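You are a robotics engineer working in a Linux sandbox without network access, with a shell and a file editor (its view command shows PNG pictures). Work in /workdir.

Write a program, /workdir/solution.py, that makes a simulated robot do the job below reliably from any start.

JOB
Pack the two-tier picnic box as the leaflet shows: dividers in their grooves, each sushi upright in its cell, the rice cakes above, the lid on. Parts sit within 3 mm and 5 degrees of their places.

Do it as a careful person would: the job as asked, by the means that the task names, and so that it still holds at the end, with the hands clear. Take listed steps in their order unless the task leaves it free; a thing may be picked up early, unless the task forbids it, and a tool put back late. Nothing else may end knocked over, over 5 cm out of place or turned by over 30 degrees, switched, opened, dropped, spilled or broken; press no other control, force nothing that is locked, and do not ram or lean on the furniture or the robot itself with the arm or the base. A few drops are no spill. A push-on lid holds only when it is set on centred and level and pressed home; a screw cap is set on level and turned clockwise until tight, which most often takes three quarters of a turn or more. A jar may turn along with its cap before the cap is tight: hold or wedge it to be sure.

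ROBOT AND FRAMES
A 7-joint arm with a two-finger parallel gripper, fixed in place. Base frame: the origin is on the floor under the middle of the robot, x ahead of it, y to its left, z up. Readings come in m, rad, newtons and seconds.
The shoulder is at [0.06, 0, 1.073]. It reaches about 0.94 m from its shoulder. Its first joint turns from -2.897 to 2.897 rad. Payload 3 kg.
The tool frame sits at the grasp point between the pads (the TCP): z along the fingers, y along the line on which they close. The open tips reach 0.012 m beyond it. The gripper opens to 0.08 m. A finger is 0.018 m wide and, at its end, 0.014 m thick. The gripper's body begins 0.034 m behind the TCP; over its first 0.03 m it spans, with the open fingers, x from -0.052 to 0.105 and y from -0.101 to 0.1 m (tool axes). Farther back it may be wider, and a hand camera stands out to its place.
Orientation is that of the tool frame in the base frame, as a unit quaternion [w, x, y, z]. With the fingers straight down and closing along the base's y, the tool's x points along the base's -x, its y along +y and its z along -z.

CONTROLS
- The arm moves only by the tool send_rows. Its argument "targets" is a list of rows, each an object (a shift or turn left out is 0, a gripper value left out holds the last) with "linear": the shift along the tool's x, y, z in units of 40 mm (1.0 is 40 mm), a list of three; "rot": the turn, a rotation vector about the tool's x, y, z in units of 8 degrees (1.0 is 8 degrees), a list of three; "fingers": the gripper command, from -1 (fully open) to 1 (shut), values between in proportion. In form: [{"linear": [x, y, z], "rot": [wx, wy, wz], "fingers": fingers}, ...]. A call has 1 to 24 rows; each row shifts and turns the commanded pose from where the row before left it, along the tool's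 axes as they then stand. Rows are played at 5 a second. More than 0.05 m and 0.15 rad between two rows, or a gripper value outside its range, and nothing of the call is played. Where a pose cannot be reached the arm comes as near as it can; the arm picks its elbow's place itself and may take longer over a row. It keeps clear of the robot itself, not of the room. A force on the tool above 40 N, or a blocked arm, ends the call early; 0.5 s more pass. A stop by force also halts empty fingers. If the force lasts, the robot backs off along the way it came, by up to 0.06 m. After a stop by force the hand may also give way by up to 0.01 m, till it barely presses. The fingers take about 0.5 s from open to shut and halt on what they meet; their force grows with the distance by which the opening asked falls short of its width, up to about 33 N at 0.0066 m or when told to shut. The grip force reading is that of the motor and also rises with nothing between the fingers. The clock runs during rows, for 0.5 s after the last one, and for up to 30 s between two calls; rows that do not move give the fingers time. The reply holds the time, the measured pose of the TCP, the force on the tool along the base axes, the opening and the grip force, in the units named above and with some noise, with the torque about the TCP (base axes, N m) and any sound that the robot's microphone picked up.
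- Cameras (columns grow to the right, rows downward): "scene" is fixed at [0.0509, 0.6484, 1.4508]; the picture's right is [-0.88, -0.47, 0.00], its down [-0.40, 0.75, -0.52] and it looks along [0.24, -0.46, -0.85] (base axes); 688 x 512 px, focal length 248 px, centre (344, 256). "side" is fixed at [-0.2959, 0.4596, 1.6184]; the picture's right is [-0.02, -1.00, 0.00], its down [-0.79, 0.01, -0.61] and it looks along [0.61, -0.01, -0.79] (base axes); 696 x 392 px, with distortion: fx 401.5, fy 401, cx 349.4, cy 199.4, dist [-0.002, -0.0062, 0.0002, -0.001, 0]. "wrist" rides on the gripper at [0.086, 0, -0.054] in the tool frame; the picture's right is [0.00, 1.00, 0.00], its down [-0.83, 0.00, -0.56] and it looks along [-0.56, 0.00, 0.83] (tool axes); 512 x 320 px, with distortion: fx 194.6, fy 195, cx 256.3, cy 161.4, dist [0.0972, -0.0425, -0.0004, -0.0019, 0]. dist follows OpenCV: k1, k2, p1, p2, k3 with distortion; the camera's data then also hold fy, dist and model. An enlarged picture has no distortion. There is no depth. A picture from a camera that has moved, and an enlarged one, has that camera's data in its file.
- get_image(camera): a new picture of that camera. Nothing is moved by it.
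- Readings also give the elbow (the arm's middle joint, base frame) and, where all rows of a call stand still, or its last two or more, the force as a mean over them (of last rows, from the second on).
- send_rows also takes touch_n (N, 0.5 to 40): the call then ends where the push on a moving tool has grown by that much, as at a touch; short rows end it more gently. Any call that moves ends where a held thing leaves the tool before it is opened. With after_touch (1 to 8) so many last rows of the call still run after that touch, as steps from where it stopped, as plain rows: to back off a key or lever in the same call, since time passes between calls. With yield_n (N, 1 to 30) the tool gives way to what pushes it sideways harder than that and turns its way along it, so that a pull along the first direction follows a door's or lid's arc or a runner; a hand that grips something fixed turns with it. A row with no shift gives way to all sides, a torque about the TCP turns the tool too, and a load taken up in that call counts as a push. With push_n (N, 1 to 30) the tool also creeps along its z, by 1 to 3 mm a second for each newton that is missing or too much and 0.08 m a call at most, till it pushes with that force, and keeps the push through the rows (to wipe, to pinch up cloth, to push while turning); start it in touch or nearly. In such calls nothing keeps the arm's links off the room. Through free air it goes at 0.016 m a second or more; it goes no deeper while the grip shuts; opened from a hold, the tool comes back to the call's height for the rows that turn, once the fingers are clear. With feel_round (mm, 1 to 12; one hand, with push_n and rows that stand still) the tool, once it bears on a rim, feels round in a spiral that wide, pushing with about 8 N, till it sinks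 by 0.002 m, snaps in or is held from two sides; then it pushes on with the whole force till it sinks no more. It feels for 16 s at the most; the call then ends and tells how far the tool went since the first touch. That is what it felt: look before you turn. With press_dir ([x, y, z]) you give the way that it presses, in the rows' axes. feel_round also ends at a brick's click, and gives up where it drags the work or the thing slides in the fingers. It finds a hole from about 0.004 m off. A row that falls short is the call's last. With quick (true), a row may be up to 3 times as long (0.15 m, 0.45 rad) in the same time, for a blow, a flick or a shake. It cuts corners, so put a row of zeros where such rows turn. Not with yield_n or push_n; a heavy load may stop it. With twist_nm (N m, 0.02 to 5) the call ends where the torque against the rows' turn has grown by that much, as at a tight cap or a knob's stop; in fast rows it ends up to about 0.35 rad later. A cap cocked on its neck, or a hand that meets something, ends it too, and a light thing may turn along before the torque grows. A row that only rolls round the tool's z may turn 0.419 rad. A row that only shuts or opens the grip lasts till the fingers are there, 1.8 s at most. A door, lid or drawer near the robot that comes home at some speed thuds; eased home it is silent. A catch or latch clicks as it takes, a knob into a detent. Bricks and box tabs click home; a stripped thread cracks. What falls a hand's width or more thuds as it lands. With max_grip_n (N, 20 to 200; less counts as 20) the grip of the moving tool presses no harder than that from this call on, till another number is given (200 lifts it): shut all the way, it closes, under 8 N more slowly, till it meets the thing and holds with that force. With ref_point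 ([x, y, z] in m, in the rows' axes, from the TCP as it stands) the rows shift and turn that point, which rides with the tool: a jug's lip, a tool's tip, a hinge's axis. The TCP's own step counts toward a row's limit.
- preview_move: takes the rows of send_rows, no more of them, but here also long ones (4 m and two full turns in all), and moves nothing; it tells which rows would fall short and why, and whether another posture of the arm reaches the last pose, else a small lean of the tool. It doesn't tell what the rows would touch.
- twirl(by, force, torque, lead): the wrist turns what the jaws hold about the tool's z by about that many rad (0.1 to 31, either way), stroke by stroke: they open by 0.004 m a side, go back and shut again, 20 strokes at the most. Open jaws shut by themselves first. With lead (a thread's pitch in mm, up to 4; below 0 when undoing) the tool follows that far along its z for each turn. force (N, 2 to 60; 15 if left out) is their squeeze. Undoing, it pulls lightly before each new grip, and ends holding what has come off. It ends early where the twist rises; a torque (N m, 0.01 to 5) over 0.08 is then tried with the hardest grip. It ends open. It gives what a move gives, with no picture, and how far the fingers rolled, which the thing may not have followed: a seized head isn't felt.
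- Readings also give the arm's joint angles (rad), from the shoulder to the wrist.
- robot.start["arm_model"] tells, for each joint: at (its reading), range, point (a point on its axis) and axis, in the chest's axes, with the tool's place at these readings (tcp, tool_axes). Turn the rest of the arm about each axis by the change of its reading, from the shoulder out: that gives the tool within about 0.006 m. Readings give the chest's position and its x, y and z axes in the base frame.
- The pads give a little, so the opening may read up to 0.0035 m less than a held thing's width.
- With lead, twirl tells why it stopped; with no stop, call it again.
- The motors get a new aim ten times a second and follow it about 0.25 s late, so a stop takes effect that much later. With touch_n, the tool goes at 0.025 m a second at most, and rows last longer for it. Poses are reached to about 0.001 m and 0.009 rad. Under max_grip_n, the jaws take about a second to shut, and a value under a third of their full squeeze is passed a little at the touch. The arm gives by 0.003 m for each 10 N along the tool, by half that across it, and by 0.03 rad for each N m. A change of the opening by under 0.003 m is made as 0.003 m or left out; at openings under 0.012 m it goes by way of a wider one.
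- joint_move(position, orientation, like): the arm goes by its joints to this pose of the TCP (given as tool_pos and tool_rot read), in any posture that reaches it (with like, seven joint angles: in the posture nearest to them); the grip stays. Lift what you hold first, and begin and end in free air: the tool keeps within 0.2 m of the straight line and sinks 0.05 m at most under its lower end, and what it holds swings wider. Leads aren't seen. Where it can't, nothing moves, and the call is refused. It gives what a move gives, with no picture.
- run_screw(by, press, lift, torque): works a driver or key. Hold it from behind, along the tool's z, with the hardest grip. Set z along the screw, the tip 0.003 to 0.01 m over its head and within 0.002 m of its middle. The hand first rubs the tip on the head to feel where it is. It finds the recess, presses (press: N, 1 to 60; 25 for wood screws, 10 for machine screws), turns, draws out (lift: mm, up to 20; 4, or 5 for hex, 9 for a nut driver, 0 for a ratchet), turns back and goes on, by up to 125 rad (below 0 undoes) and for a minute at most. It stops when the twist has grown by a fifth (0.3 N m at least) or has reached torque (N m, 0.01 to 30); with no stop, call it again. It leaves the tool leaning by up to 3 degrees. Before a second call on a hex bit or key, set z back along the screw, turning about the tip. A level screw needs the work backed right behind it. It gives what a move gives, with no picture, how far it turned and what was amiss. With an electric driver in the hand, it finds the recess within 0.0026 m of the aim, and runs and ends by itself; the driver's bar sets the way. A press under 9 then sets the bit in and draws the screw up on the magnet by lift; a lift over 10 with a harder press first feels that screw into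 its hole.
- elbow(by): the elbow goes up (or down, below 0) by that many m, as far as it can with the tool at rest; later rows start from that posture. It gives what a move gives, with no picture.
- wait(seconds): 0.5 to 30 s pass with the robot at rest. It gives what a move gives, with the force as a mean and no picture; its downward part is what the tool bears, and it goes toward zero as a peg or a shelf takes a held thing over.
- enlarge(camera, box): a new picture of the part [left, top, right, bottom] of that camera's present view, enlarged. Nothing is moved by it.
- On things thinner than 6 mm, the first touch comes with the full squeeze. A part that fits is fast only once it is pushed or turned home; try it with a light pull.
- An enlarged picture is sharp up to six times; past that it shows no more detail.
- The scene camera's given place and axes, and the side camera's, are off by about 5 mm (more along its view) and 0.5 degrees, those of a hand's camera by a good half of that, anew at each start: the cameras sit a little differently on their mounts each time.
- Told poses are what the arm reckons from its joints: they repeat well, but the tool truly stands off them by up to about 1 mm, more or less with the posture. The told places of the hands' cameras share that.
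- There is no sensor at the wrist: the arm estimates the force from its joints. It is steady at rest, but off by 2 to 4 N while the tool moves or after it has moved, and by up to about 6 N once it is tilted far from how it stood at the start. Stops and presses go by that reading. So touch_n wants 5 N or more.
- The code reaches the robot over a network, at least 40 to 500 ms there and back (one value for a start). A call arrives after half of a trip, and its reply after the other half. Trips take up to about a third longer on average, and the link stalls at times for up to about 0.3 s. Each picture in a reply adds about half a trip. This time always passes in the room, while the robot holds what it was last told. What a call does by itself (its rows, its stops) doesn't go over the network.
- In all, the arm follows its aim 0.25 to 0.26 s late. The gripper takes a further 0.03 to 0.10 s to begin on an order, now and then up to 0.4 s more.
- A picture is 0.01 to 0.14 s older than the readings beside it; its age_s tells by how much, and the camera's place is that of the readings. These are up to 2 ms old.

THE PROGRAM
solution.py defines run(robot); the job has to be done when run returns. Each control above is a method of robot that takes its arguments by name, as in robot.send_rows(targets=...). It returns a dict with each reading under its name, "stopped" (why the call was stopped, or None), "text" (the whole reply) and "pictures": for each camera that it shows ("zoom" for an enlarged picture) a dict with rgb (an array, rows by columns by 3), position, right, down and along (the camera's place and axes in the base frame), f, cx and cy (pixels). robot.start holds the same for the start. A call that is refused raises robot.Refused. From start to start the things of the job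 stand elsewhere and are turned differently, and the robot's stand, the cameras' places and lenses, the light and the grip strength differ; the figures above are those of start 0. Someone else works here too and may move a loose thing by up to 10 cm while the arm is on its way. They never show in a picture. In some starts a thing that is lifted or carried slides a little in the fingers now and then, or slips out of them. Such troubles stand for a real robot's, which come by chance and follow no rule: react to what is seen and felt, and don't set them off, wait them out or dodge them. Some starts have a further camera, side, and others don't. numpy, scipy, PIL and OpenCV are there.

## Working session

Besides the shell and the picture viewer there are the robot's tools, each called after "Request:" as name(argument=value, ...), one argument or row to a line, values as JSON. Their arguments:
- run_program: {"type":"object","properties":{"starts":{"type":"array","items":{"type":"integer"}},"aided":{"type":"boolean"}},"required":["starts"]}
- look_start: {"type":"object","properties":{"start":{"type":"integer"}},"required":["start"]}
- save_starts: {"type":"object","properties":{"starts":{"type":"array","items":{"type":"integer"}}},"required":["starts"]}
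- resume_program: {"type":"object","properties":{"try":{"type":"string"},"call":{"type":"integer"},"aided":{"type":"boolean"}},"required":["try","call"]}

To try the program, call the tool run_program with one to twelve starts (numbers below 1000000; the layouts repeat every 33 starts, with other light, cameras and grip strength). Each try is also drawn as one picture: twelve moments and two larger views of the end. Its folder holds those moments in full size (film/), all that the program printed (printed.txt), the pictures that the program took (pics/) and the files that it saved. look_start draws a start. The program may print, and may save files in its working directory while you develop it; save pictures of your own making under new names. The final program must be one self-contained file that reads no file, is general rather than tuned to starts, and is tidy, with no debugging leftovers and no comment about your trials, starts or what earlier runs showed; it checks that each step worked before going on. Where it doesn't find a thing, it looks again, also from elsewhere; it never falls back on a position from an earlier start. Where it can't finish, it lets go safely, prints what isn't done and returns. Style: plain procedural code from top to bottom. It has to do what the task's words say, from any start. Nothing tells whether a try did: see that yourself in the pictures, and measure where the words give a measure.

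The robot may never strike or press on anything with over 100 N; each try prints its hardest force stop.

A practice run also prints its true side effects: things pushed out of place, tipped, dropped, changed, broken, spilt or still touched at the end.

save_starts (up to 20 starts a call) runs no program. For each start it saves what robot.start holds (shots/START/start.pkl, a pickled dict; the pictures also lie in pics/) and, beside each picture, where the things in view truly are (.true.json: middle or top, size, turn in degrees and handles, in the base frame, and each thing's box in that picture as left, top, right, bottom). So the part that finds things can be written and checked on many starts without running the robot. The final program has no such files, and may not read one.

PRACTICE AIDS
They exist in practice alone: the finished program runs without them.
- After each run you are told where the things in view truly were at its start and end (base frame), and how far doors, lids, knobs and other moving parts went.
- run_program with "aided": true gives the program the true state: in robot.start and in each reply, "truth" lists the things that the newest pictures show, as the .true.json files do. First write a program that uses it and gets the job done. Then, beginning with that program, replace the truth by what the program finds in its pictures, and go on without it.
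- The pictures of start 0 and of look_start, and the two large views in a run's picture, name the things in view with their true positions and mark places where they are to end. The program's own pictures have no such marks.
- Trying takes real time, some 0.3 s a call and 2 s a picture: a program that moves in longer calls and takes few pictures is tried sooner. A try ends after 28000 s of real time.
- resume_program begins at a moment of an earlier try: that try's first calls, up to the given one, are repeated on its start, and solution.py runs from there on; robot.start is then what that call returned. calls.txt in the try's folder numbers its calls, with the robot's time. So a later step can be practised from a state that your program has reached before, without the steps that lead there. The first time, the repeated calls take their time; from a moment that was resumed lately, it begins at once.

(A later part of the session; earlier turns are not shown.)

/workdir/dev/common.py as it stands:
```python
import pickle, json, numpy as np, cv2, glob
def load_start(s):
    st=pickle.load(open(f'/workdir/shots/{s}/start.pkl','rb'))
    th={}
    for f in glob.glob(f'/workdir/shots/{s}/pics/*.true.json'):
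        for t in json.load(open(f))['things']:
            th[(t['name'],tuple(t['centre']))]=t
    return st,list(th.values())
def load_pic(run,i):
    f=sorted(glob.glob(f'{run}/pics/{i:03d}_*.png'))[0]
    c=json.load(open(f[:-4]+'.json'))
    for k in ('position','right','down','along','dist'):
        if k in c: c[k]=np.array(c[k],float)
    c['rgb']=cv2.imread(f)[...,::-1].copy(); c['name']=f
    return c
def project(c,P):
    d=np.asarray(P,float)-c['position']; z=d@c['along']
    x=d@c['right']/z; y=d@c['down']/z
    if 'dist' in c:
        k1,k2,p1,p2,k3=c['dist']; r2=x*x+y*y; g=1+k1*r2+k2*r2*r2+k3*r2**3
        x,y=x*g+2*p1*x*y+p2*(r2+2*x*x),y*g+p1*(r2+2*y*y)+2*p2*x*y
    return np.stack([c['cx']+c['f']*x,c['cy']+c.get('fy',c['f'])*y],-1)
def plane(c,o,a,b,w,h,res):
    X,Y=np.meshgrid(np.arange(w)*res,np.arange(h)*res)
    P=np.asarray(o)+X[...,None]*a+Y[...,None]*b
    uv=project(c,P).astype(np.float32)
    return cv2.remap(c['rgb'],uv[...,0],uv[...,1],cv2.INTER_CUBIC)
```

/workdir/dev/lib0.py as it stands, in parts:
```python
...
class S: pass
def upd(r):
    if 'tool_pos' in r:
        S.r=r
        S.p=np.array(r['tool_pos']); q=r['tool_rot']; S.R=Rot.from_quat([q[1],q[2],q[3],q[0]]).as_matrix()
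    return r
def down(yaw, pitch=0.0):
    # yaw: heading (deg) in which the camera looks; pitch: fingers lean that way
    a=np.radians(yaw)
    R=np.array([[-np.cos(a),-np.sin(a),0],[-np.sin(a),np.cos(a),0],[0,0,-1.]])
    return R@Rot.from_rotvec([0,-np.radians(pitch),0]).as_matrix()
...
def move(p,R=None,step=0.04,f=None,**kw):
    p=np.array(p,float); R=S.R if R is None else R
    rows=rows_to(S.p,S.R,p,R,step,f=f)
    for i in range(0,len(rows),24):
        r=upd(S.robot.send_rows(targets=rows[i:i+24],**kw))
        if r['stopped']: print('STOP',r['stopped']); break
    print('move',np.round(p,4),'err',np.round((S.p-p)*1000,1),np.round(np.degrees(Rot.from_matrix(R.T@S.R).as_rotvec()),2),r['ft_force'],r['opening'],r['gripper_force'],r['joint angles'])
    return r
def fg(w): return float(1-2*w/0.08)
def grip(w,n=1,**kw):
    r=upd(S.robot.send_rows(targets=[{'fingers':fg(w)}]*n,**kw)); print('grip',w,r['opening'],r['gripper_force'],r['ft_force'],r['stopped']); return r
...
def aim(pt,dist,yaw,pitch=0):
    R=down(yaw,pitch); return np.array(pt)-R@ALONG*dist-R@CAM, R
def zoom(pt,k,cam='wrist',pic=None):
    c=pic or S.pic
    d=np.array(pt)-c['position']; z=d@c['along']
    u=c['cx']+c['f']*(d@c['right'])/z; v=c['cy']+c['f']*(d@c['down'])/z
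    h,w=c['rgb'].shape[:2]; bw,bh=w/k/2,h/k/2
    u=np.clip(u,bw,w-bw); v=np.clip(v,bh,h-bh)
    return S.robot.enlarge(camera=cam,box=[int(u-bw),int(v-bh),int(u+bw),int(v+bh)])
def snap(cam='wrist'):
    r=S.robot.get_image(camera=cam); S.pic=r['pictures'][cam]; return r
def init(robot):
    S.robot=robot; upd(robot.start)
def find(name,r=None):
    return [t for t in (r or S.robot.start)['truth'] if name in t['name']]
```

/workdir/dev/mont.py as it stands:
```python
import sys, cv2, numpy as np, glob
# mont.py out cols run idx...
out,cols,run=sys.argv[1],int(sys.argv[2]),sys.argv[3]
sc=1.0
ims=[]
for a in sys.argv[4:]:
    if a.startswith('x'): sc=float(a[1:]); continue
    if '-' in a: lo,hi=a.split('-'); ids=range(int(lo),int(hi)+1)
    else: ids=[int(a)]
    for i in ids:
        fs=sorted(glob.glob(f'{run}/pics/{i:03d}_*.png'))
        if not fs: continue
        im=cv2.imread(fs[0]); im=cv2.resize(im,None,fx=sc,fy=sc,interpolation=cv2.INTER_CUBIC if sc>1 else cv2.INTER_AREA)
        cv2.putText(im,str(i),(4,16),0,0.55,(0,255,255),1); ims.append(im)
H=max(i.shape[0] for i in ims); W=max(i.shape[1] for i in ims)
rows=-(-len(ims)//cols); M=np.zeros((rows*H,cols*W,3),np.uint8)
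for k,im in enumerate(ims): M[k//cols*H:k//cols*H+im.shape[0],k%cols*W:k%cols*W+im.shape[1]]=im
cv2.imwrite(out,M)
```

View /workdir/tmp/a.png

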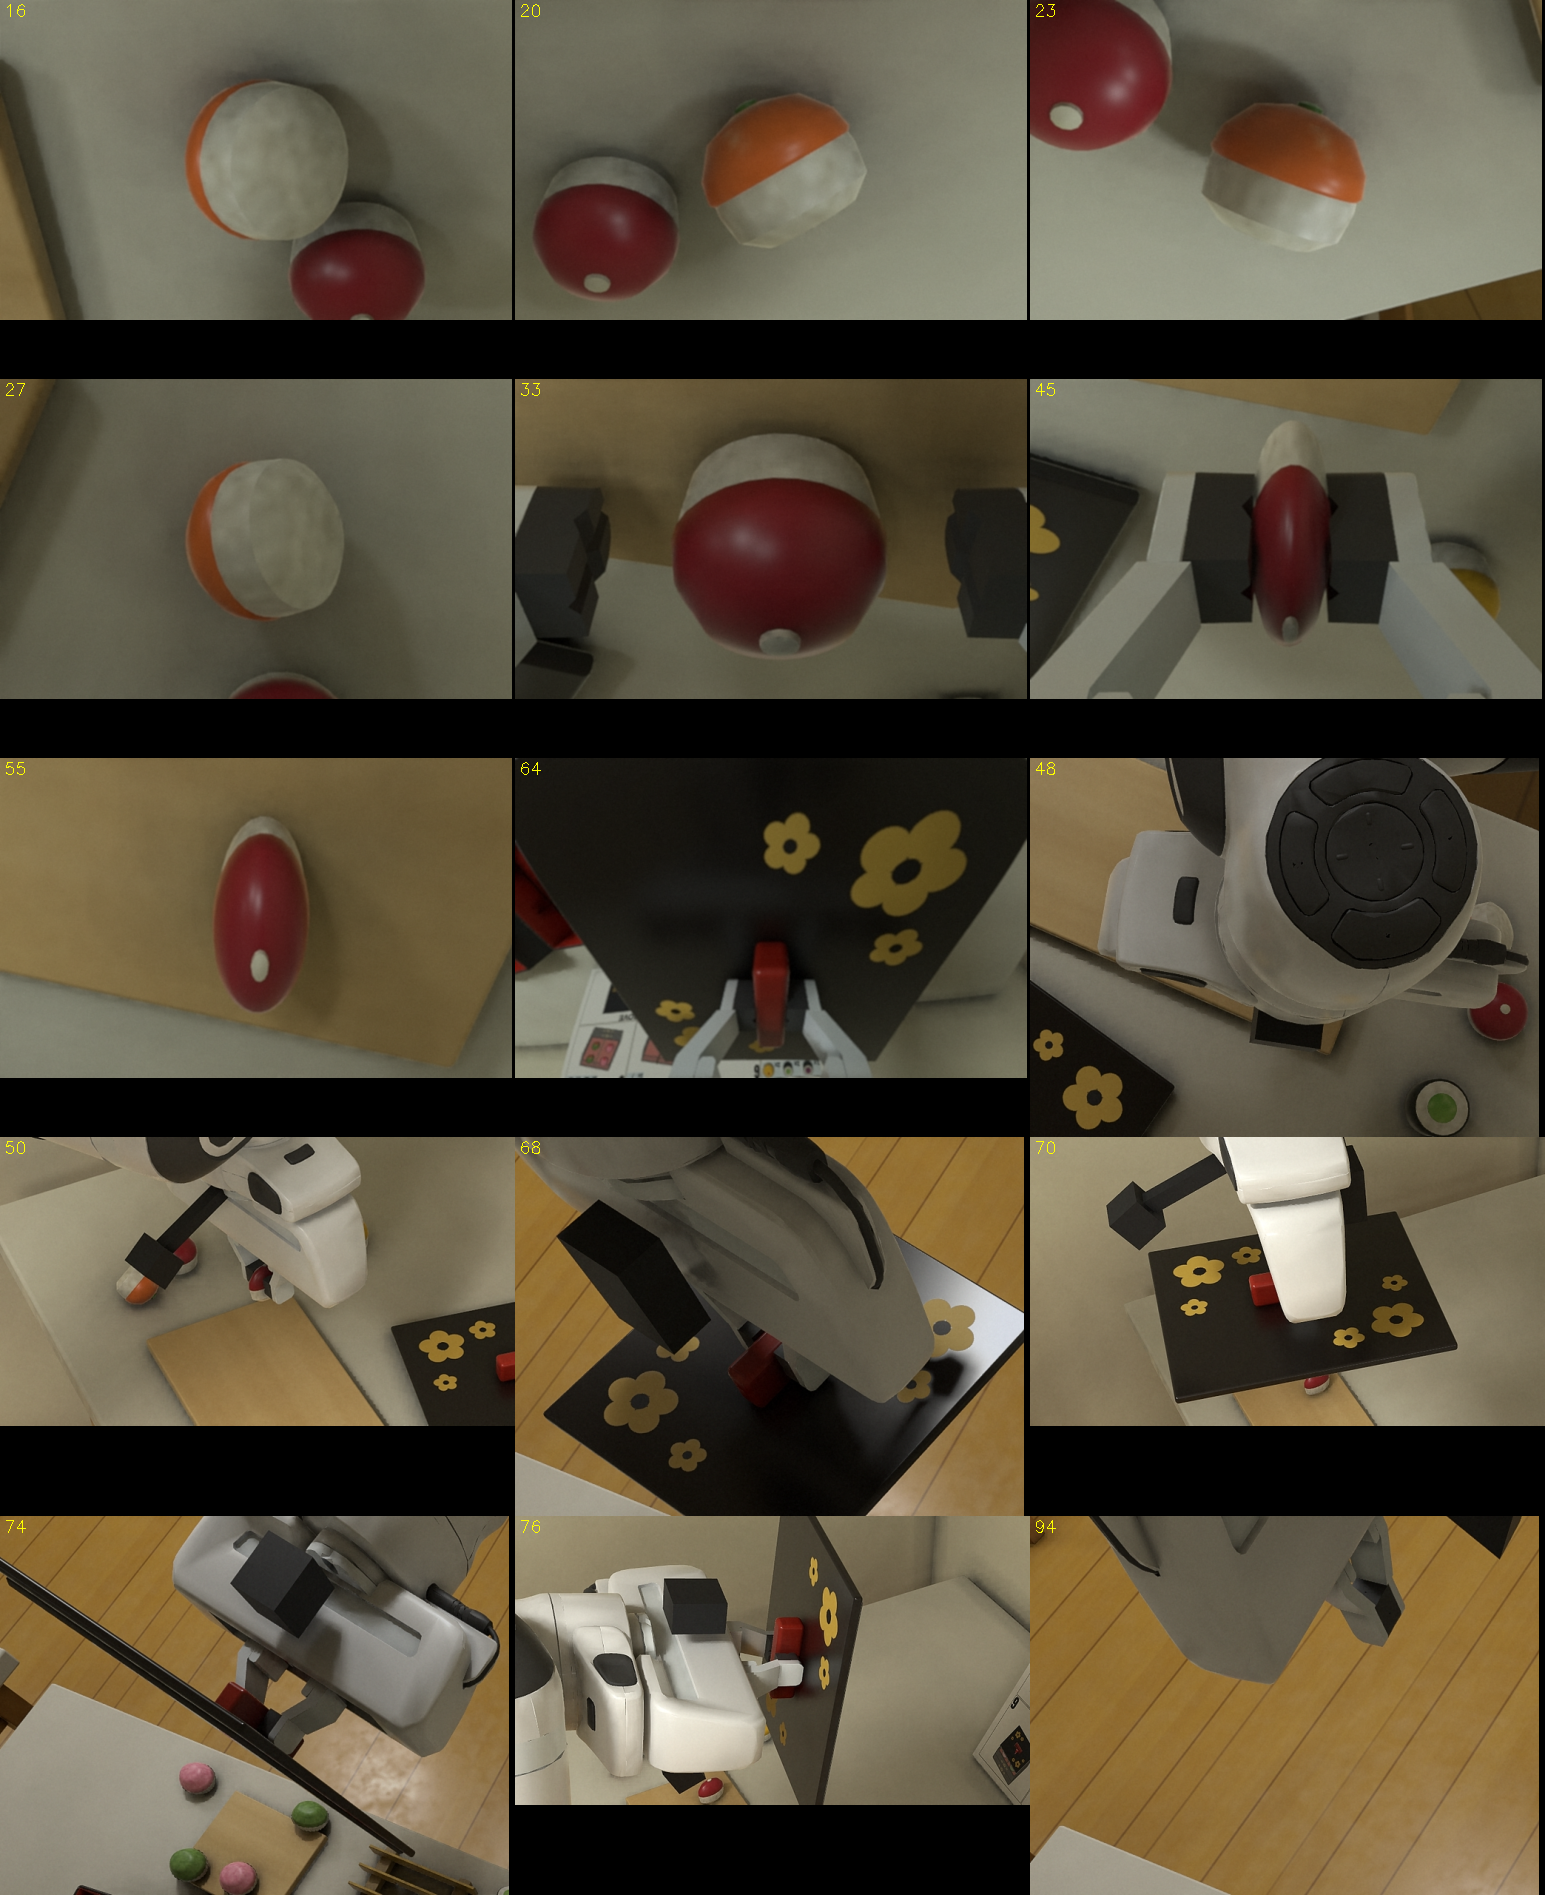

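```bash
cd /workdir; cat > dev/ba.py <<'E'
import sys; sys.path.insert(0,'/workdir/dev')
from common import load_pic
import numpy as np, cv2
from scipy.spatial.transform import Rotation as Rot
from scipy.optimize import least_squares
from scipy.ndimage import map_coordinates, gaussian_filter1d
def rv(v): return Rot.from_rotvec(v).as_matrix()
def campose(c,cal):
    R=np.column_stack([c['right'],c['down'],c['along']]); U,_,V=np.linalg.svd(R); R=U@V
    return c['position']+R@cal[:3], R@rv(cal[3:6])
def proj(c,cal,P):
    p,R=campose(c,cal); d=(np.asarray(P,float)-p)@R
    x=d[...,0]/d[...,2]; y=d[...,1]/d[...,2]
    if 'dist' in c:
        k1,k2,p1,p2,k3=c['dist']; r2=x*x+y*y; g=1+k1*r2+k2*r2*r2+k3*r2**3
        x,y=x*g+2*p1*x*y+p2*(r2+2*x*x),y*g+p1*(r2+2*y*y)+2*p2*x*y
    return np.stack([c['cx']+c['f']*x-.5,c['cy']+c.get('fy',c['f'])*y-.5],-1)
def ray(c,cal,uv):
    p,R=campose(c,cal); uv=np.array(uv,float).reshape(-1,1,2)+.5
    K=np.array([[c['f'],0,c['cx']],[0,c.get('fy',c['f']),c['cy']],[0,0,1]])
    n=cv2.undistortPoints(uv,K,c.get('dist',np.zeros(5))).reshape(-1,2)
    d=np.c_[n,np.ones(len(n))]@R.T
    return p,d/np.linalg.norm(d,axis=1)[:,None]
def tri(obs,cal):
    A=np.zeros((3,3));b=np.zeros(3)
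    for c,uv in obs:
        p,d=ray(c,cal,uv); M=np.eye(3)-np.outer(d[0],d[0]); A+=M;b+=M@p
    return np.linalg.solve(A,b)
def rect(L,W,n=40):
    t=np.linspace(-.46,.46,n); o=np.ones(n); z=0*o
    P=np.r_[np.c_[t*L,-o*W/2,z],np.c_[t*L,o*W/2,z],np.c_[-o*L/2,t*W,z],np.c_[o*L/2,t*W,z]]
    N=np.r_[np.c_[z,o,z],np.c_[z,-o,z],np.c_[o,z,z],np.c_[-o,z,z]]
    return P,N
def search(c,cal,img,P,N,w):
    uv=proj(c,cal,P); T=np.cross(N,[0,0,1.]); t=proj(c,cal,P+1e-3*T)-uv; t/=np.linalg.norm(t,axis=1)[:,None]
    n=np.c_[-t[:,1],t[:,0]]; n*=np.sign(((proj(c,cal,P+1e-3*N)-uv)*n).sum(1))[:,None]
    s=np.arange(-w-3,w+3.01,.5); pts=uv[:,None,None]+s[None,:,None,None]*n[:,None,None]+np.arange(-2,3)[None,None,:,None]*t[:,None,None]
    pr=map_coordinates(img,[pts[...,1],pts[...,0]],order=1,cval=np.nan).mean(2)
    ok=~np.isnan(pr).any(1); g=gaussian_filter1d(np.nan_to_num(pr),1.6,axis=1,order=1)[:,5:-5]
    k=g[:,1:-1].argmax(1)+1; i=np.arange(len(k)); a,b,cc=g[i,k-1],g[i,k],g[i,k+1]
    off=s[5:-5][k]+.25*(a-cc)/np.minimum(a-2*b+cc,-1e-6)
    ok&=(b>2.0)&(b>=a)&(b>=cc)
    return uv+off[:,None]*n,n,ok
if __name__=='__main__':
    run='runs/004_start1'
    ids=[15,16,17,18,31,32,2,14,29,20]
    cs=[load_pic(run,i) for i in ids]; ims=[c['rgb'][...,0].astype(float)-c['rgb'][...,1] for c in cs]
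    up=[load_pic(run,i) for i in (34,35,37,14)]
    x=np.r_[np.zeros(6),.548,.336,.792,np.radians(-45),.181,.157, .775,.144,.790,np.radians(-36)]
    allc=[(c,0) for c in cs]+[(c,1) for c in up]
    def model(x,k):
        P,N=rect(x[10],x[11]); q=x[6:10] if k==0 else x[12:16]; R=rv([0,0,q[3]]); return P@R.T+q[:3],N@R.T
    for wm in (.008,.004,.002,.001,.001):
        obs=[]
        for c,k in allc:
            P,N=model(x,k); img=c['rgb'][...,0].astype(float)-c['rgb'][...,1]
            obs.append(search(c,x[:6],img,P,N,max(2,round(wm*c['f']/.25))))
        def res(x,split=False):
            out=[]
            for (c,k),(q,n,ok) in zip(allc,obs):
                P,N=model(x,k); out.append((((proj(c,x[:6],P)-q)*n).sum(1)/c['f']*250)[ok])
            if split: return out
            return np.r_[np.concatenate(out),x[:3]/.003*.3,x[3:6]/.005*.3]
        x=least_squares(res,x,loss='cauchy',f_scale=wm*200,x_scale=1e-3).x
        print(np.round(x[:3]*1000,2),np.round(np.degrees(x[3:6]),3),np.round(x[6:9],4),np.degrees(x[9]).round(2),x[10:12].round(4),x[12:15].round(4),np.degrees(x[15]).round(2))
    print([(len(r),round(float(np.median(r)),2),round(float(np.median(abs(r))),2)) for r in res(x,True)])
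    np.save('tmp/cal004.npy',x)
E
python3 dev/ba.py
```

```text
[-1.58 -0.21 -0.95] [0.212 0.109 0.11 ] [0.5484 0.335  0.7915] -45.02 [0.1815 0.1578] [0.7751 0.1426 0.7898] -35.82
[-1.58 -0.34 -0.85] [0.197 0.112 0.11 ] [0.5484 0.335  0.7914] -45.02 [0.1815 0.1578] [0.7751 0.1426 0.7897] -35.82
[-1.52 -0.58 -0.7 ] [0.172 0.108 0.109] [0.5484 0.3351 0.7913] -45.02 [0.1814 0.1579] [0.775  0.1426 0.7896] -35.82
[-1.48 -0.7  -0.64] [0.157 0.107 0.109] [0.5484 0.3351 0.7912] -45.02 [0.1814 0.1579] [0.7749 0.1426 0.7896] -35.82
[-1.48 -0.7  -0.64] [0.157 0.106 0.109] [0.5484 0.3351 0.7912] -45.02 [0.1814 0.1579] [0.7749 0.1426 0.7896] -35.82
[(39, -0.15, 0.15), (55, -0.02, 0.03), (38, -0.15, 0.15), (54, -0.11, 0.11), (80, -0.23, 0.31), (40, 0.33, 0.33), (88, 0.04, 0.06), (158, 0.19, 0.2), (160, -0.03, 0.2), (160, 0.04, 0.07), (160, 0.04, 0.08), (120, -0.14, 0.17), (128, -0.03, 0.14), (84, 0.04, 0.1)]
```

```bash
cd /workdir; cat > dev/meas.py <<'E'
from ba import *
def ortho(c,cal,o,a,b,x0,x1,y0,y1,res=0.2,step=10,gain=1.3):
    # plane o + x a + y b, mm ranges; y up
    xs=np.arange(x0,x1,res); ys=np.arange(y1,y0,-res); X,Y=np.meshgrid(xs,ys)
    P=np.asarray(o)+X[...,None]*1e-3*np.array(a)+Y[...,None]*1e-3*np.array(b)
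    uv=proj(c,cal,P).astype(np.float32)
    im=cv2.remap(c['rgb'],uv[...,0],uv[...,1],cv2.INTER_CUBIC); im=np.clip(im*gain,0,255).astype(np.uint8)[...,::-1].copy()
    for x in range(int(np.ceil(x0/step))*step,int(x1)+1,step):
        u=int(round((x-x0)/res)); ov=im.copy(); cv2.line(ov,(u,0),(u,im.shape[0]),(255,255,0),1); im=cv2.addWeighted(ov,.3,im,.7,0); cv2.putText(im,str(x),(u+1,10),0,.35,(255,255,255),1)
    for y in range(int(np.ceil(y0/step))*step,int(y1)+1,step):
        u=int(round((y1-y)/res)); ov=im.copy(); cv2.line(ov,(0,u),(im.shape[1],u),(255,255,0),1); im=cv2.addWeighted(ov,.3,im,.7,0); cv2.putText(im,str(y),(1,u-1),0,.35,(255,255,255),1)
    return im
def stack(rows):
    rs=[]
    for r in rows:
        H=max(i.shape[0] for i in r); rs.append(np.hstack([np.pad(i,((0,H-i.shape[0]),(0,4),(0,0))) for i in r]))
    W=max(i.shape[1] for i in rs); return np.vstack([np.pad(i,((0,4),(0,W-i.shape[1]),(0,0))) for i in rs])
E
cat > tmp/m1.py <<'E'
import sys; sys.path.insert(0,'dev')
from meas import *
x=np.load('tmp/cal004.npy'); cal=x[:6]; run='runs/004_start1'
R=rv([0,0,x[9]]); u,v,z=R.T; o=x[6:9]-0.05*z   # origin at the foot of the tier
L=lambda i:load_pic(run,i)
r1=[ortho(L(16),cal,o+0.0785*v,u,z,-95,0,-5,55,.15,gain=1.8),ortho(L(32),cal,o+0.0905*u,-v,z,-45,45,-5,55,.15,gain=2.4)]
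r2=[ortho(L(16),cal,o+0.0745*v,u,z,-95,0,-5,55,.15,gain=1.8),ortho(L(31),cal,o+0.031*z,u,v,-50,50,55,90,.15,gain=2)]
r3=[ortho(L(21),cal,o-0.151*v,u,z,-100,100,-2,30,.15)]
r4=[ortho(L(21),cal,o-0.207*v,u,z,-100,100,-2,30,.15)]
cv2.imwrite('tmp/a.png',stack([r1,r2,r3,r4]))
E
python3 tmp/m1.py
```

```text
(no output)
```

View /workdir/tmp/a.png

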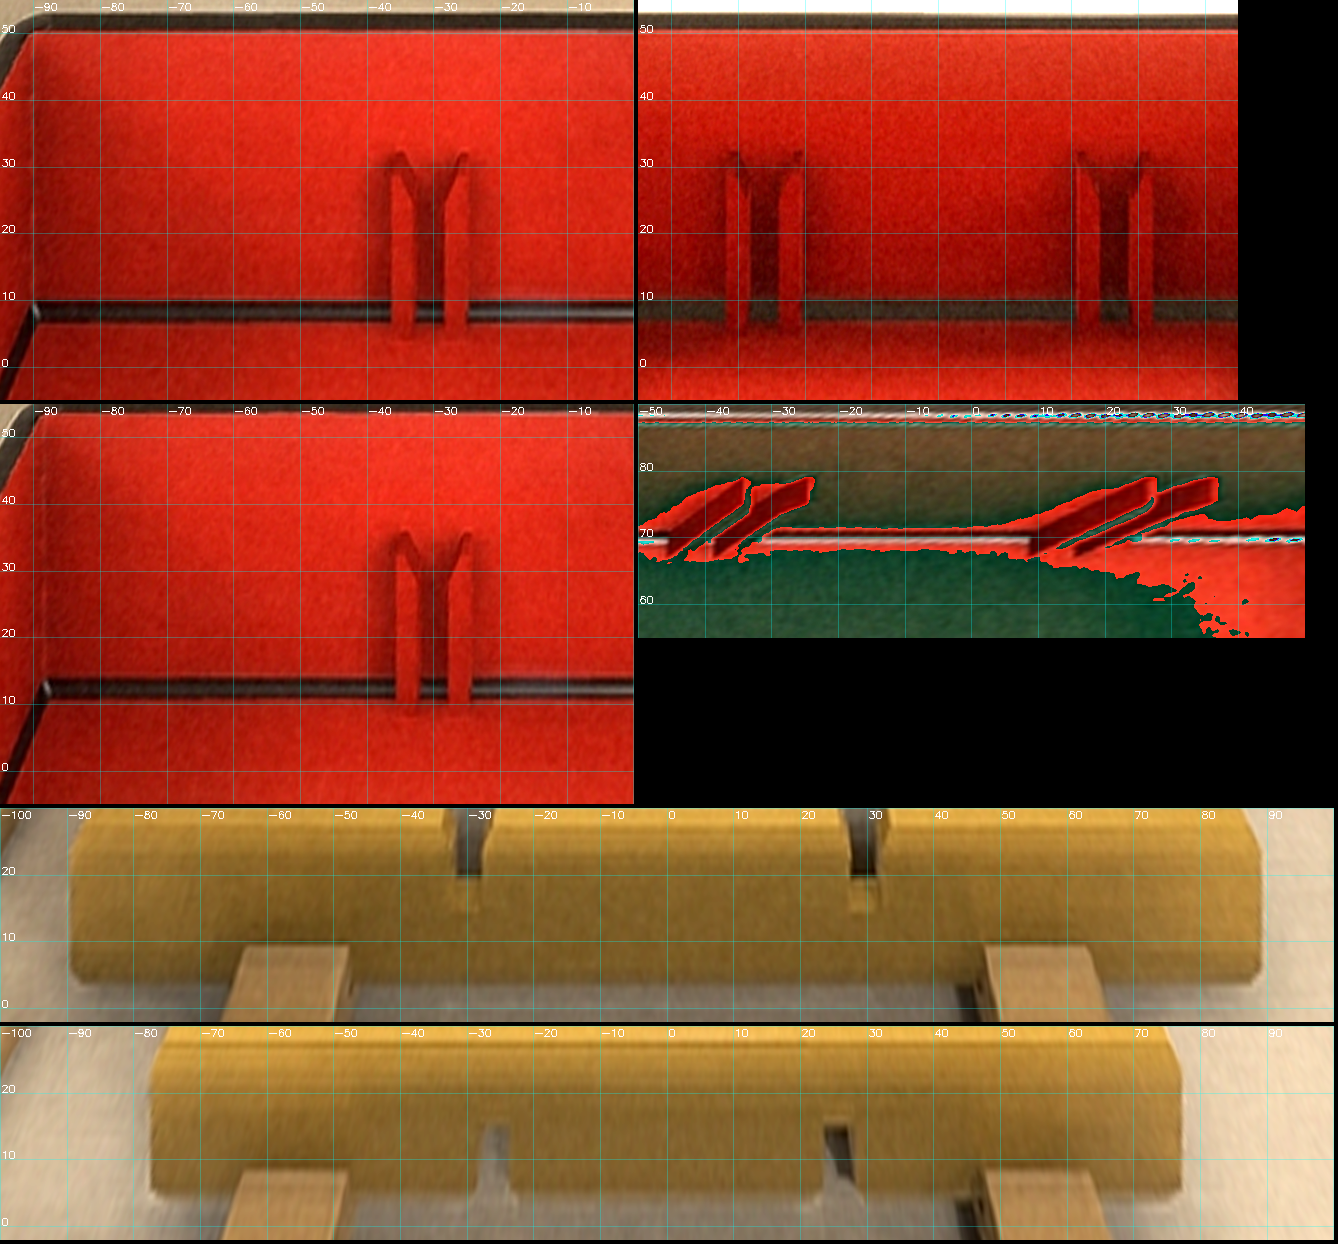

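```bash
cd /workdir; cat > tmp/m2.py <<'E'
import sys; sys.path.insert(0,'dev')
from meas import *
x=np.load('tmp/cal004.npy'); cal=x[:6]; run='runs/004_start1'
L=lambda i:load_pic(run,i)
R=rv([0,0,np.radians(-45)]); u,v,z=R.T
# flower centres by triangulation
def flowers(c):
    im=c['rgb'].astype(int); m=((im[...,0]-im[...,2]>45)&(im[...,1]>70)&(im[...,1]*10>im[...,0]*6)).astype(np.uint8)
    cs,h=cv2.findContours(m,cv2.RETR_CCOMP,cv2.CHAIN_APPROX_NONE); out=[]
    for k,cn in enumerate(cs):
        if h[0][k][3]<0 and h[0][k][2]>=0 and 30<cv2.contourArea(cn)<9000:
            M=cv2.moments(cs[h[0][k][2]])
            if M['m00']>2: out.append((M['m10']/M['m00'],M['m01']/M['m00']))
    return out
o=np.array([.390,.513,.748])
ob={}
for i in (42,52,55,58,41,2):
    c=L(i)
    for f in flowers(c):
        p,d=ray(c,cal,f); P=p+d[0]*(0.748-p[2])/d[0][2]; q=(P-o)@R*1000
        if abs(q[0])<95 and abs(q[1])<83: ob.setdefault((round(q[0]/18),round(q[1]/18)),[]).append((c,f,q))
for k,l in ob.items():
    print(k,len(l),np.round(l[0][2],1),np.round((tri([(a,b) for a,b,_ in l],cal)-o)@R*1000,1) if len(l)>1 else '')
r1=[ortho(L(42),cal,o,u,v,-105,105,-90,90,.35,gain=1.8),ortho(L(42),cal,o+.02*z,u,v,-40,40,-30,30,.15,gain=1.3)]
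r5='runs/005_start16'
c=load_pic(r5,20); im=cv2.resize(c['rgb'][60:280,170:390,::-1],None,fx=2.4,fy=2.4,interpolation=cv2.INTER_CUBIC)
M=cv2.getRotationMatrix2D((im.shape[1]/2,im.shape[0]/2),-30,1); im=cv2.warpAffine(im,M,im.shape[1::-1])
c2=L(38); im2=cv2.resize(c2['rgb'][110:260,150:320,::-1],None,fx=3,fy=3,interpolation=cv2.INTER_CUBIC)
cv2.imwrite('tmp/a.png',stack([r1,[np.clip(im*1.5,0,255).astype(np.uint8),im2]]))
E
python3 tmp/m2.py
```

```text
(-1, 3) 6 [-25.2  57.5   0. ] [-24.9  55.9   1.9]
(-3, 3) 6 [-61.3  48.    0. ] [-60.8  46.7   1.8]
(-4, 0) 6 [-70.2   7.    0. ] [-69.6   5.9   1.8]
(4, 0) 4 [70.6 -5.2  0. ] [70.5 -5.6  0.9]
(3, -3) 3 [ 61.7 -46.2   0. ] [ 61.1 -47.4   2.5]
(1, -3) 3 [ 25.7 -55.6   0. ] [ 25.5 -56.5   2. ]
```

View /workdir/tmp/a.png

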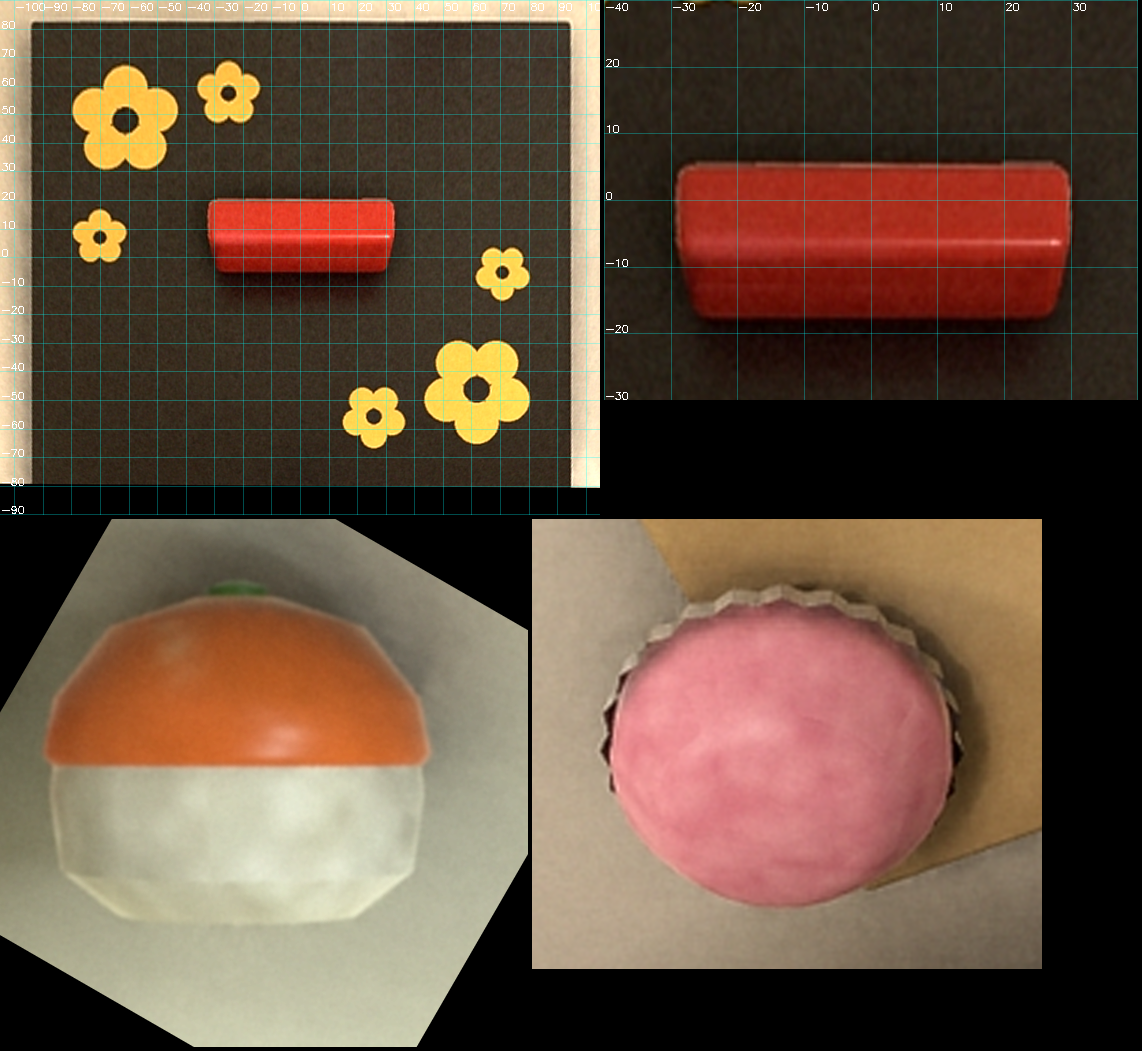

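```bash
cd /workdir; cat > dev/e3.py <<'E'
def truth(name):
    r=snap()
    for t in r['truth']:
        if name in t['name']: print('   T',t['name'],t['centre'],t['yaw'],t['tilt'],t['foot_top_z'])
    return r
def el():
    r=upd(S.robot.elbow(by=0.2)); print('elbow',r['joint angles'],r['time_s'],r['stopped'],r['text'][:0])
def run(robot):
    init(robot)
    lo=np.array(find('lower tier')[0]['centre']); u=np.array([1,-1,0])/2**.5; v=np.array([1,1,0])/2**.5; z=np.array([0,0,1.])
    leaf=lo+0.22*v+0.09*z
    move(*aim(leaf+0.13*u,0.22,48,20)); el(); snap()
    zoom(leaf+0.15*u+0.02*z,3); zoom(leaf+0.15*u+0.02*z,5); zoom(leaf+0.15*u+0.10*z+0.05*v,3)
    move(*aim(leaf-0.09*u,0.22,48,20)); snap()
    zoom(leaf-0.1*u-0.05*z-0.03*v,3); zoom(leaf-0.1*u+0.02*z,3)
    # finger hull
    t=find('upper')[0]; c=np.array([.775,.1426,.79]); a=np.radians(-35.82); b=np.array([-np.sin(a),np.cos(a),0]); R=down(-35.82)
    view=aim(c,0.25,20,0)
    move(*view,f=1); el(); snap(); zoom(c,2.2)
    for k,D in enumerate((0.010,0.018,0.026,0.034,0.040)):
        g=c-0.040*b+(0.012-D)*z
        move(g+0.06*z,R); move(g,step=0.02); move(g-b*(0.028+0.001*k),step=0.005); robot.wait(seconds=0.5)
        print('HULL',D,S.p.tolist()); move(S.p+0.01*b,step=0.01); move(S.p+0.08*z)
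        move(*view); zoom(c,2.2)
    # cake
    ck=np.array([0.6525,0.1075,0.76])
    move(*aim(np.array([.60,.04,.76]),0.25,20,0),f=-1); r=snap(); pic=r['pictures']['wrist']
    im=pic['rgb'].astype(int); m=((im[...,1]-im[...,0]>12)&(im[...,1]-im[...,2]>25)).astype(np.uint8)
    n,l,st,ce=cv2.connectedComponentsWithStats(m); k=[i for i in range(1,n) if st[i,4]>100]; k=min(k,key=lambda i:ce[i][0])
    d=pic['along']+pic['right']*(ce[k][0]+.5-pic['cx'])/pic['f']/1.035+pic['down']*(ce[k][1]+.5-pic['cy'])/pic['f']/1.035
    ck=pic['position']+d*(0.757-pic['position'][2])/d[2]; print('cake',ck)
    for yaw,pi in((0,25),(90,-30),(-60,0)):
        move(*aim(ck,0.15,yaw,pi)); snap(); zoom(ck,3)
    move(ck+0.06*z,down(-45)); move(ck+0.002*z,step=0.02); snap(); zoom(ck,3)
    for w in (0.05,0.046,0.043,0.040,0.037):
        r=grip(w,3)
        if r['gripper_force']>3: break
    move(ck+0.05*z); zoom(S.p,3); print(robot.wait(seconds=1)['ft_force'])
    move([0.45,-0.1,1.1],down(70)); snap('scene'); zoom(S.p,6,'scene'); zoom(S.p+0.06*z,3,'scene')
    move([0.45,-0.1,1.1],down(0)); zoom(S.p+0.06*z,3,'scene'); zoom(S.p,6,'scene')
    move(ck+0.05*z,down(-45)); move(ck+0.002*z,step=0.02); grip(0.06,3); move(ck+0.1*z); el()
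    # upper tier
    r=snap(); t=find('upper',r)[0]; c=np.array(t['centre']); a=np.radians(t['yaw']); b=np.array([-np.sin(a),np.cos(a),0])
    g=c-0.0805*b+0.015*z
    move(g+0.1*z,down(t['yaw'],0),f=fg(0.03)); r=robot.wait(seconds=1); print(r['ft_force'],r['torque'])
    move(g,step=0.02,touch_n=8); grip(0,3); snap(); move(g+0.1*z);  r=robot.wait(seconds=1); print(r['ft_force'],r['torque']); truth('upper')
    move(np.array([0.45,-0.1,1.15]),down(-20,0)); truth('upper')
    snap('scene'); zoom(S.p,2.5,'scene')
    move(np.array([0.45,-0.2,1.15]),down(-80,35)); truth('upper')
    zoom(S.p+[0.08,0,0],1.5,'scene');zoom(S.p+[0.0,0,-0.03],4,'scene')
    move(np.array([0.45,-0.1,1.15]),down(-20,0)); el()
    move(g+0.1*z,down(t['yaw'],0)); move(g,step=0.02,touch_n=8); grip(0.03,3); move(g+0.15*z)
    # lower tier, turned by 60 degrees on a new place
    g=lo-0.0805*v+0.015*z
    move(g+0.1*z,down(-45)); move(g,step=0.02); grip(0,3); move(g+0.03*z);  move(g+0.03*z+0.06*v); move(g+0.06*v+0.001*z,step=0.01,touch_n=8); grip(0.03,3); move(S.p+0.1*z)
E
sed -i "s/,r\['gripper_force'\],r\['joint angles'\])/,r['gripper_force'],np.round(r['joint angles'],1))/" dev/lib0.py; cat dev/lib0.py dev/e3.py > solution.py
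```

```text
(no output)
```

Request:
run_program(
  starts=[1],
  aided=true,
)

```text
start 1: the program ran to its end; ended at 149 s after 120 calls; force stops 0; side effects: none; picture: runs/006_start1/film.png
truly, at the start (base frame, m): lower tier middle [0.548, 0.336, 0.767], turned -45.0 degrees; upper tier middle [0.775, 0.144, 0.765], turned -36.0 degrees; picnic box lid middle [0.39, 0.513, 0.754], turned -45.0 degrees; long notched divider middle [0.463, 0.25, 0.756], turned -45.0 degrees; long notched divider middle [0.443, 0.23, 0.756], turned -45.0 degrees; short notched divider middle [0.423, 0.211, 0.756], turned -45.0 degrees; short notched divider middle [0.403, 0.191, 0.756], turned -45.0 degrees; plain divider middle [0.383, 0.171, 0.756], turned -45.0 degrees; salmon sushi middle [0.279, 0.244, 0.754], turned -139.0 degrees; salmon sushi middle [0.134, 0.621, 0.754], turned -92.0 degrees; tuna sushi middle [0.083, 0.433, 0.754], turned 29.0 degrees; tuna sushi middle [0.236, 0.482, 0.764], turned 151.0 degrees; egg sushi middle [0.06, 0.545, 0.754], turned -128.0 degrees; egg sushi middle [0.325, 0.29, 0.764], turned 148.0 degrees; cucumber roll middle [0.243, 0.655, 0.753], turned 113.0 degrees; cucumber roll middle [0.145, 0.407, 0.759], turned -17.0 degrees
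truly, at the end (base frame, m): lower tier middle [0.59, 0.379, 0.767], turned -45.0 degrees; upper tier middle [0.765, 0.128, 0.765], turned -36.0 degrees; picnic box lid middle [0.39, 0.513, 0.754], turned -45.0 degrees; long notched divider middle [0.463, 0.25, 0.756], turned -45.0 degrees; long notched divider middle [0.443, 0.23, 0.756], turned -45.0 degrees; short notched divider middle [0.423, 0.211, 0.756], turned -45.0 degrees; short notched divider middle [0.403, 0.191, 0.756], turned -45.0 degrees; plain divider middle [0.383, 0.171, 0.756], turned -45.0 degrees; salmon sushi middle [0.279, 0.244, 0.754], turned -139.0 degrees; salmon sushi middle [0.134, 0.621, 0.754], turned -92.0 degrees; tuna sushi middle [0.083, 0.433, 0.754], turned 29.0 degrees; tuna sushi middle [0.236, 0.482, 0.764], turned 151.0 degrees; egg sushi middle [0.06, 0.545, 0.754], turned -128.0 degrees; egg sushi middle [0.325, 0.29, 0.764], turned 148.0 degrees; cucumber roll middle [0.243, 0.655, 0.753], turned 113.0 degrees; cucumber roll middle [0.145, 0.407, 0.759], turned -17.0 degrees
, 0.705, 0.464] 102.0 None 
move [0.7177 0.0639 0.88  ] err [ 0.2 -0.1  0. ] [ 0.07 -0.14  0.22] [0.1, -1.0, 0.1] 0.0302 0.1 [ 0.3  0.6 -0.3  1.8  0.2  0.8  0.6]
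[-0.5, -0.6, 0.1] [0.05, -0.02, 0.03]
move [0.7177 0.0639 0.78  ] err [ 0.1  0.4 -0.3] [-0.07  0.14  0.  ] [-0.8, -0.1, 2.2] 0.0302 0.0 [ 0.3  0.8 -0.2  1.7  0.3  0.7  0.6]
grip 0 0.0088 40.1 [-1.1, 0.6, 2.1] None
move [0.7177 0.0639 0.88  ] err [ 0.6 -0.7 -0.1] [0.62 0.04 0.22] [-1.1, 1.0, -2.5] 0.0086 40.1 [ 0.3  0.6 -0.3  1.8  0.2  0.8  0.6]
[-1.0, 1.0, -2.5] [-0.29, -0.08, 0.11]
   T upper tier [0.765, 0.126, 0.86] -36.0 4 [0.83, 0.89]
move [ 0.45 -0.1   1.15] err [ 0.1 -2.3 -1.1] [-0.34  0.06 -0.19] [1.4, 1.0, -1.9] 0.0086 40.3 [ 0.2 -0.5 -0.4  2.4 -0.2  1.3  0.3]
   T upper tier [0.477, -0.029, 1.13] -20.0 3 [1.1, 1.159]
move [ 0.45 -0.2   1.15] err [-0.1  0.6  0.4] [ 0.25  0.42 -0.19] [1.0, -0.1, -3.3] 0.0087 40.1 [-0.2 -0.5 -0.1  2.5 -0.7  1.   1.4]
   T upper tier [0.529, -0.198, 1.133] -79.0 35 [1.053, 1.213]
move [ 0.45 -0.1   1.15] err [ 0.4  0.  -0.4] [ 0.52 -1.02  0.15] [0.1, -1.3, -1.9] 0.0087 40.4 [ 0.2 -0.5 -0.4  2.4 -0.2  1.3  0.3]
elbow [-0.016, -0.51, -0.197, 2.367, -0.106, 1.267, 0.192] 125.2 None 
move [0.7177 0.0639 0.88  ] err [-1.2  0.5 -1.3] [0.07 0.22 0.  ] [0.1, 0.2, -3.1] 0.0087 39.8 [ 0.1  0.6 -0.1  1.8  0.   0.8  0.7]
move [0.7177 0.0639 0.78  ] err [-0.1  0.9  0.3] [-0.51 -0.08  0.11] [1.2, 0.5, 3.0] 0.0087 39.6 [ 0.1  0.8 -0.   1.7  0.1  0.6  0.7]
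grip 0.03 0.0296 0.1 [0.5, 0.8, 2.5] None
move [0.7177 0.0639 0.93  ] err [ 0.  -0.5  0.2] [ 0.07  0.22 -0.11] [0.0, 0.6, 0.0] 0.0296 0.0 [ 0.2  0.5 -0.1  1.8  0.   0.9  0.7]
move [0.4911 0.2791 0.882 ] err [ 0.6 -0.8  0.7] [0.15 0.06 0.03] [-0.8, -0.6, 0.4] 0.0296 0.0 [ 0.5  0.2  0.1  2.4 -0.   0.6  1.4]
move [0.4911 0.2791 0.782 ] err [ 1.   0.2 -0.5] [0. 0. 0.] [0.1, 0.6, 3.6] 0.0296 0.2 [ 0.5  0.5  0.   2.3 -0.   0.4  1.4]
grip 0 0.0049 40.1 [-1.2, -1.2, 5.2] None
move [0.4911 0.2791 0.812 ] err [-0.5  0.   0. ] [0.41 0.08 0.  ] [0.3, -0.1, -3.7] 0.0049 40.3 [ 0.5  0.4  0.   2.3 -0.   0.4  1.4]
move [0.5335 0.3215 0.812 ] err [ 0.2 -0.7  1.3] [-0.51 -0.04 -0.26] [-0.9, -1.2, -3.2] 0.0049 39.9 [ 0.6  0.5  0.   2.1 -0.   0.5  1.4]
move [0.5335 0.3215 0.783 ] err [ 0.4  0.3 -0.5] [0. 0. 0.] [-0.2, 0.9, -2.8] 0.0049 40.2 [ 0.6  0.6  0.   2.1 -0.   0.5  1.4]
grip 0.03 0.0299 0.0 [0.0, 1.1, -0.2] None
move [0.5339 0.3217 0.8827] err [-0.3 -0.5 -0.3] [0. 0. 0.] [0.6, 0.9, 0.2] 0.0299 0.0 [ 0.6  0.3  0.   2.1 -0.   0.7  1.4]
```

```bash
cd /workdir; grep -v "^move" runs/006*/printed.txt | cut -c1-160; ls runs/006*/pics | grep png | tr '\n' ' '
```

```text
elbow [0.559, 0.628, -0.136, 1.541, 0.332, 0.675, -0.607] 4.5 None 
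elbow [0.288, 0.524, -0.119, 1.674, 0.08, 0.951, -0.209] 11.1 None 
HULL 0.01 [0.7346, 0.088, 0.7917]
HULL 0.018 [0.735, 0.0871, 0.7843]
HULL 0.026 [0.7333, 0.0854, 0.7771]
HULL 0.034 [0.7333, 0.0857, 0.7683]
HULL 0.04 [0.7336, 0.0848, 0.7617]
cake [ 0.67481388 -0.09450071  0.757     ]
grip 0.05 0.0501 0.2 [-1.1, 0.0, 1.1] None
grip 0.046 0.046 0.1 [-1.2, 0.1, 1.2] None
grip 0.043 0.0432 0.2 [-1.2, -0.1, 1.3] None
grip 0.04 0.0395 1.3 [-1.1, 0.2, 1.0] stopped in row 3: the held thing left the tool; the commanded pose is now the measured one
grip 0.037 0.0373 3.1 [-1.3, 0.0, 1.7] None
[-0.3, -1.0, -0.9]
grip 0.06 0.0602 0.1 [-1.3, 1.3, 3.2] None
elbow [0.157, 0.538, -0.325, 1.937, 0.258, 0.705, 0.464] 102.0 None 
[-0.5, -0.6, 0.1] [0.05, -0.02, 0.03]
grip 0 0.0088 40.1 [-1.1, 0.6, 2.1] None
[-1.0, 1.0, -2.5] [-0.29, -0.08, 0.11]
   T upper tier [0.765, 0.126, 0.86] -36.0 4 [0.83, 0.89]
   T upper tier [0.477, -0.029, 1.13] -20.0 3 [1.1, 1.159]
   T upper tier [0.529, -0.198, 1.133] -79.0 35 [1.053, 1.213]
elbow [-0.016, -0.51, -0.197, 2.367, -0.106, 1.267, 0.192] 125.2 None 
grip 0.03 0.0296 0.1 [0.5, 0.8, 2.5] None
grip 0 0.0049 40.1 [-1.2, -1.2, 5.2] None
grip 0.03 0.0299 0.0 [0.0, 1.1, -0.2] None
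000_scene.png 000_side.png 000_wrist.png 003_wrist.png 004_zoom.png 005_zoom.png 006_zoom.png 009_wrist.png 010_zoom.png 011_zoom.png 014_wrist.png 015_zoom.png 025_zoom.png 035_zoom.png 045_zoom.png 055_zoom.png 065_zoom.png 068_wrist.png 070_wrist.png 071_zoom.png 074_wrist.png 075_zoom.png 077_wrist.png 078_zoom.png 082_wrist.png 083_zoom.png 091_zoom.png 095_scene.png 096_zoom.png 097_zoom.png 099_zoom.png 100_zoom.png 107_wrist.png 114_wrist.png 117_wrist.png 120_wrist.png 121_scene.png 122_zoom.png 124_wrist.png 125_zoom.png 126_zoom.png 
```

```bash
cd /workdir; cat > tmp/m3.py <<'E'
import sys; sys.path.insert(0,'dev')
from meas import *
x=np.load('tmp/cal004.npy'); cal=x[:6]; run='runs/006_start1'
q=x[12:16].copy()
T=[None,[0.7346, 0.088, 0.7917],[0.735, 0.0871, 0.7843],[0.7333, 0.0854, 0.7771],[0.7333, 0.0857, 0.7683],[0.7336, 0.0848, 0.7617]]
for i,t in zip((15,25,35,45,55,65),T):
    c=load_pic(run,i); img=c['rgb'][...,0].astype(float)-c['rgb'][...,1]; P0,N0=rect(.1814,.1579)
    for wm in (.01,.004,.002,.001):
        R=rv([0,0,q[3]]); o,n,ok=search(c,cal,img,P0@R.T+q[:3],N0@R.T,max(2,round(wm*c['f']/.25)))
        q=least_squares(lambda q:(((proj(c,cal,P0@rv([0,0,q[3]]).T+q[:3])-o)*n).sum(1))[ok],q,loss='cauchy',x_scale=1e-3).x
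    b=rv([0,0,q[3]])[:,1]
    print(i,q.round(4), '' if t is None else ('depth %.1f thick %.1f'%((0.79-t[2]+0.012)*1000,((np.array(t)-q[:3])@b+0.078)*1000)))
E
python3 tmp/m3.py;  python3 dev/mont.py tmp/a.png 3 runs/006_start1 71 75 83 91 107 114 x0.74 96 97 99 100 122 125;  python3 dev/mont.py tmp/b.png 2 runs/006_start1 x1.4 5 6 10 11
```

```text
15 [ 0.7756  0.1429  0.789  -0.6243] 
25 [ 0.7735  0.1402  0.789  -0.6257] depth 10.3 thick 12.9
35 [ 0.7729  0.1392  0.7893 -0.6253] depth 17.7 thick 13.6
45 [ 0.7689  0.1338  0.7896 -0.6188] depth 24.9 thick 17.9
55 [ 0.7658  0.1292  0.7889 -0.6212] depth 33.7 thick 23.7
65 [ 0.7654  0.1289  0.7897 -0.6219] depth 40.3 thick 23.6
```

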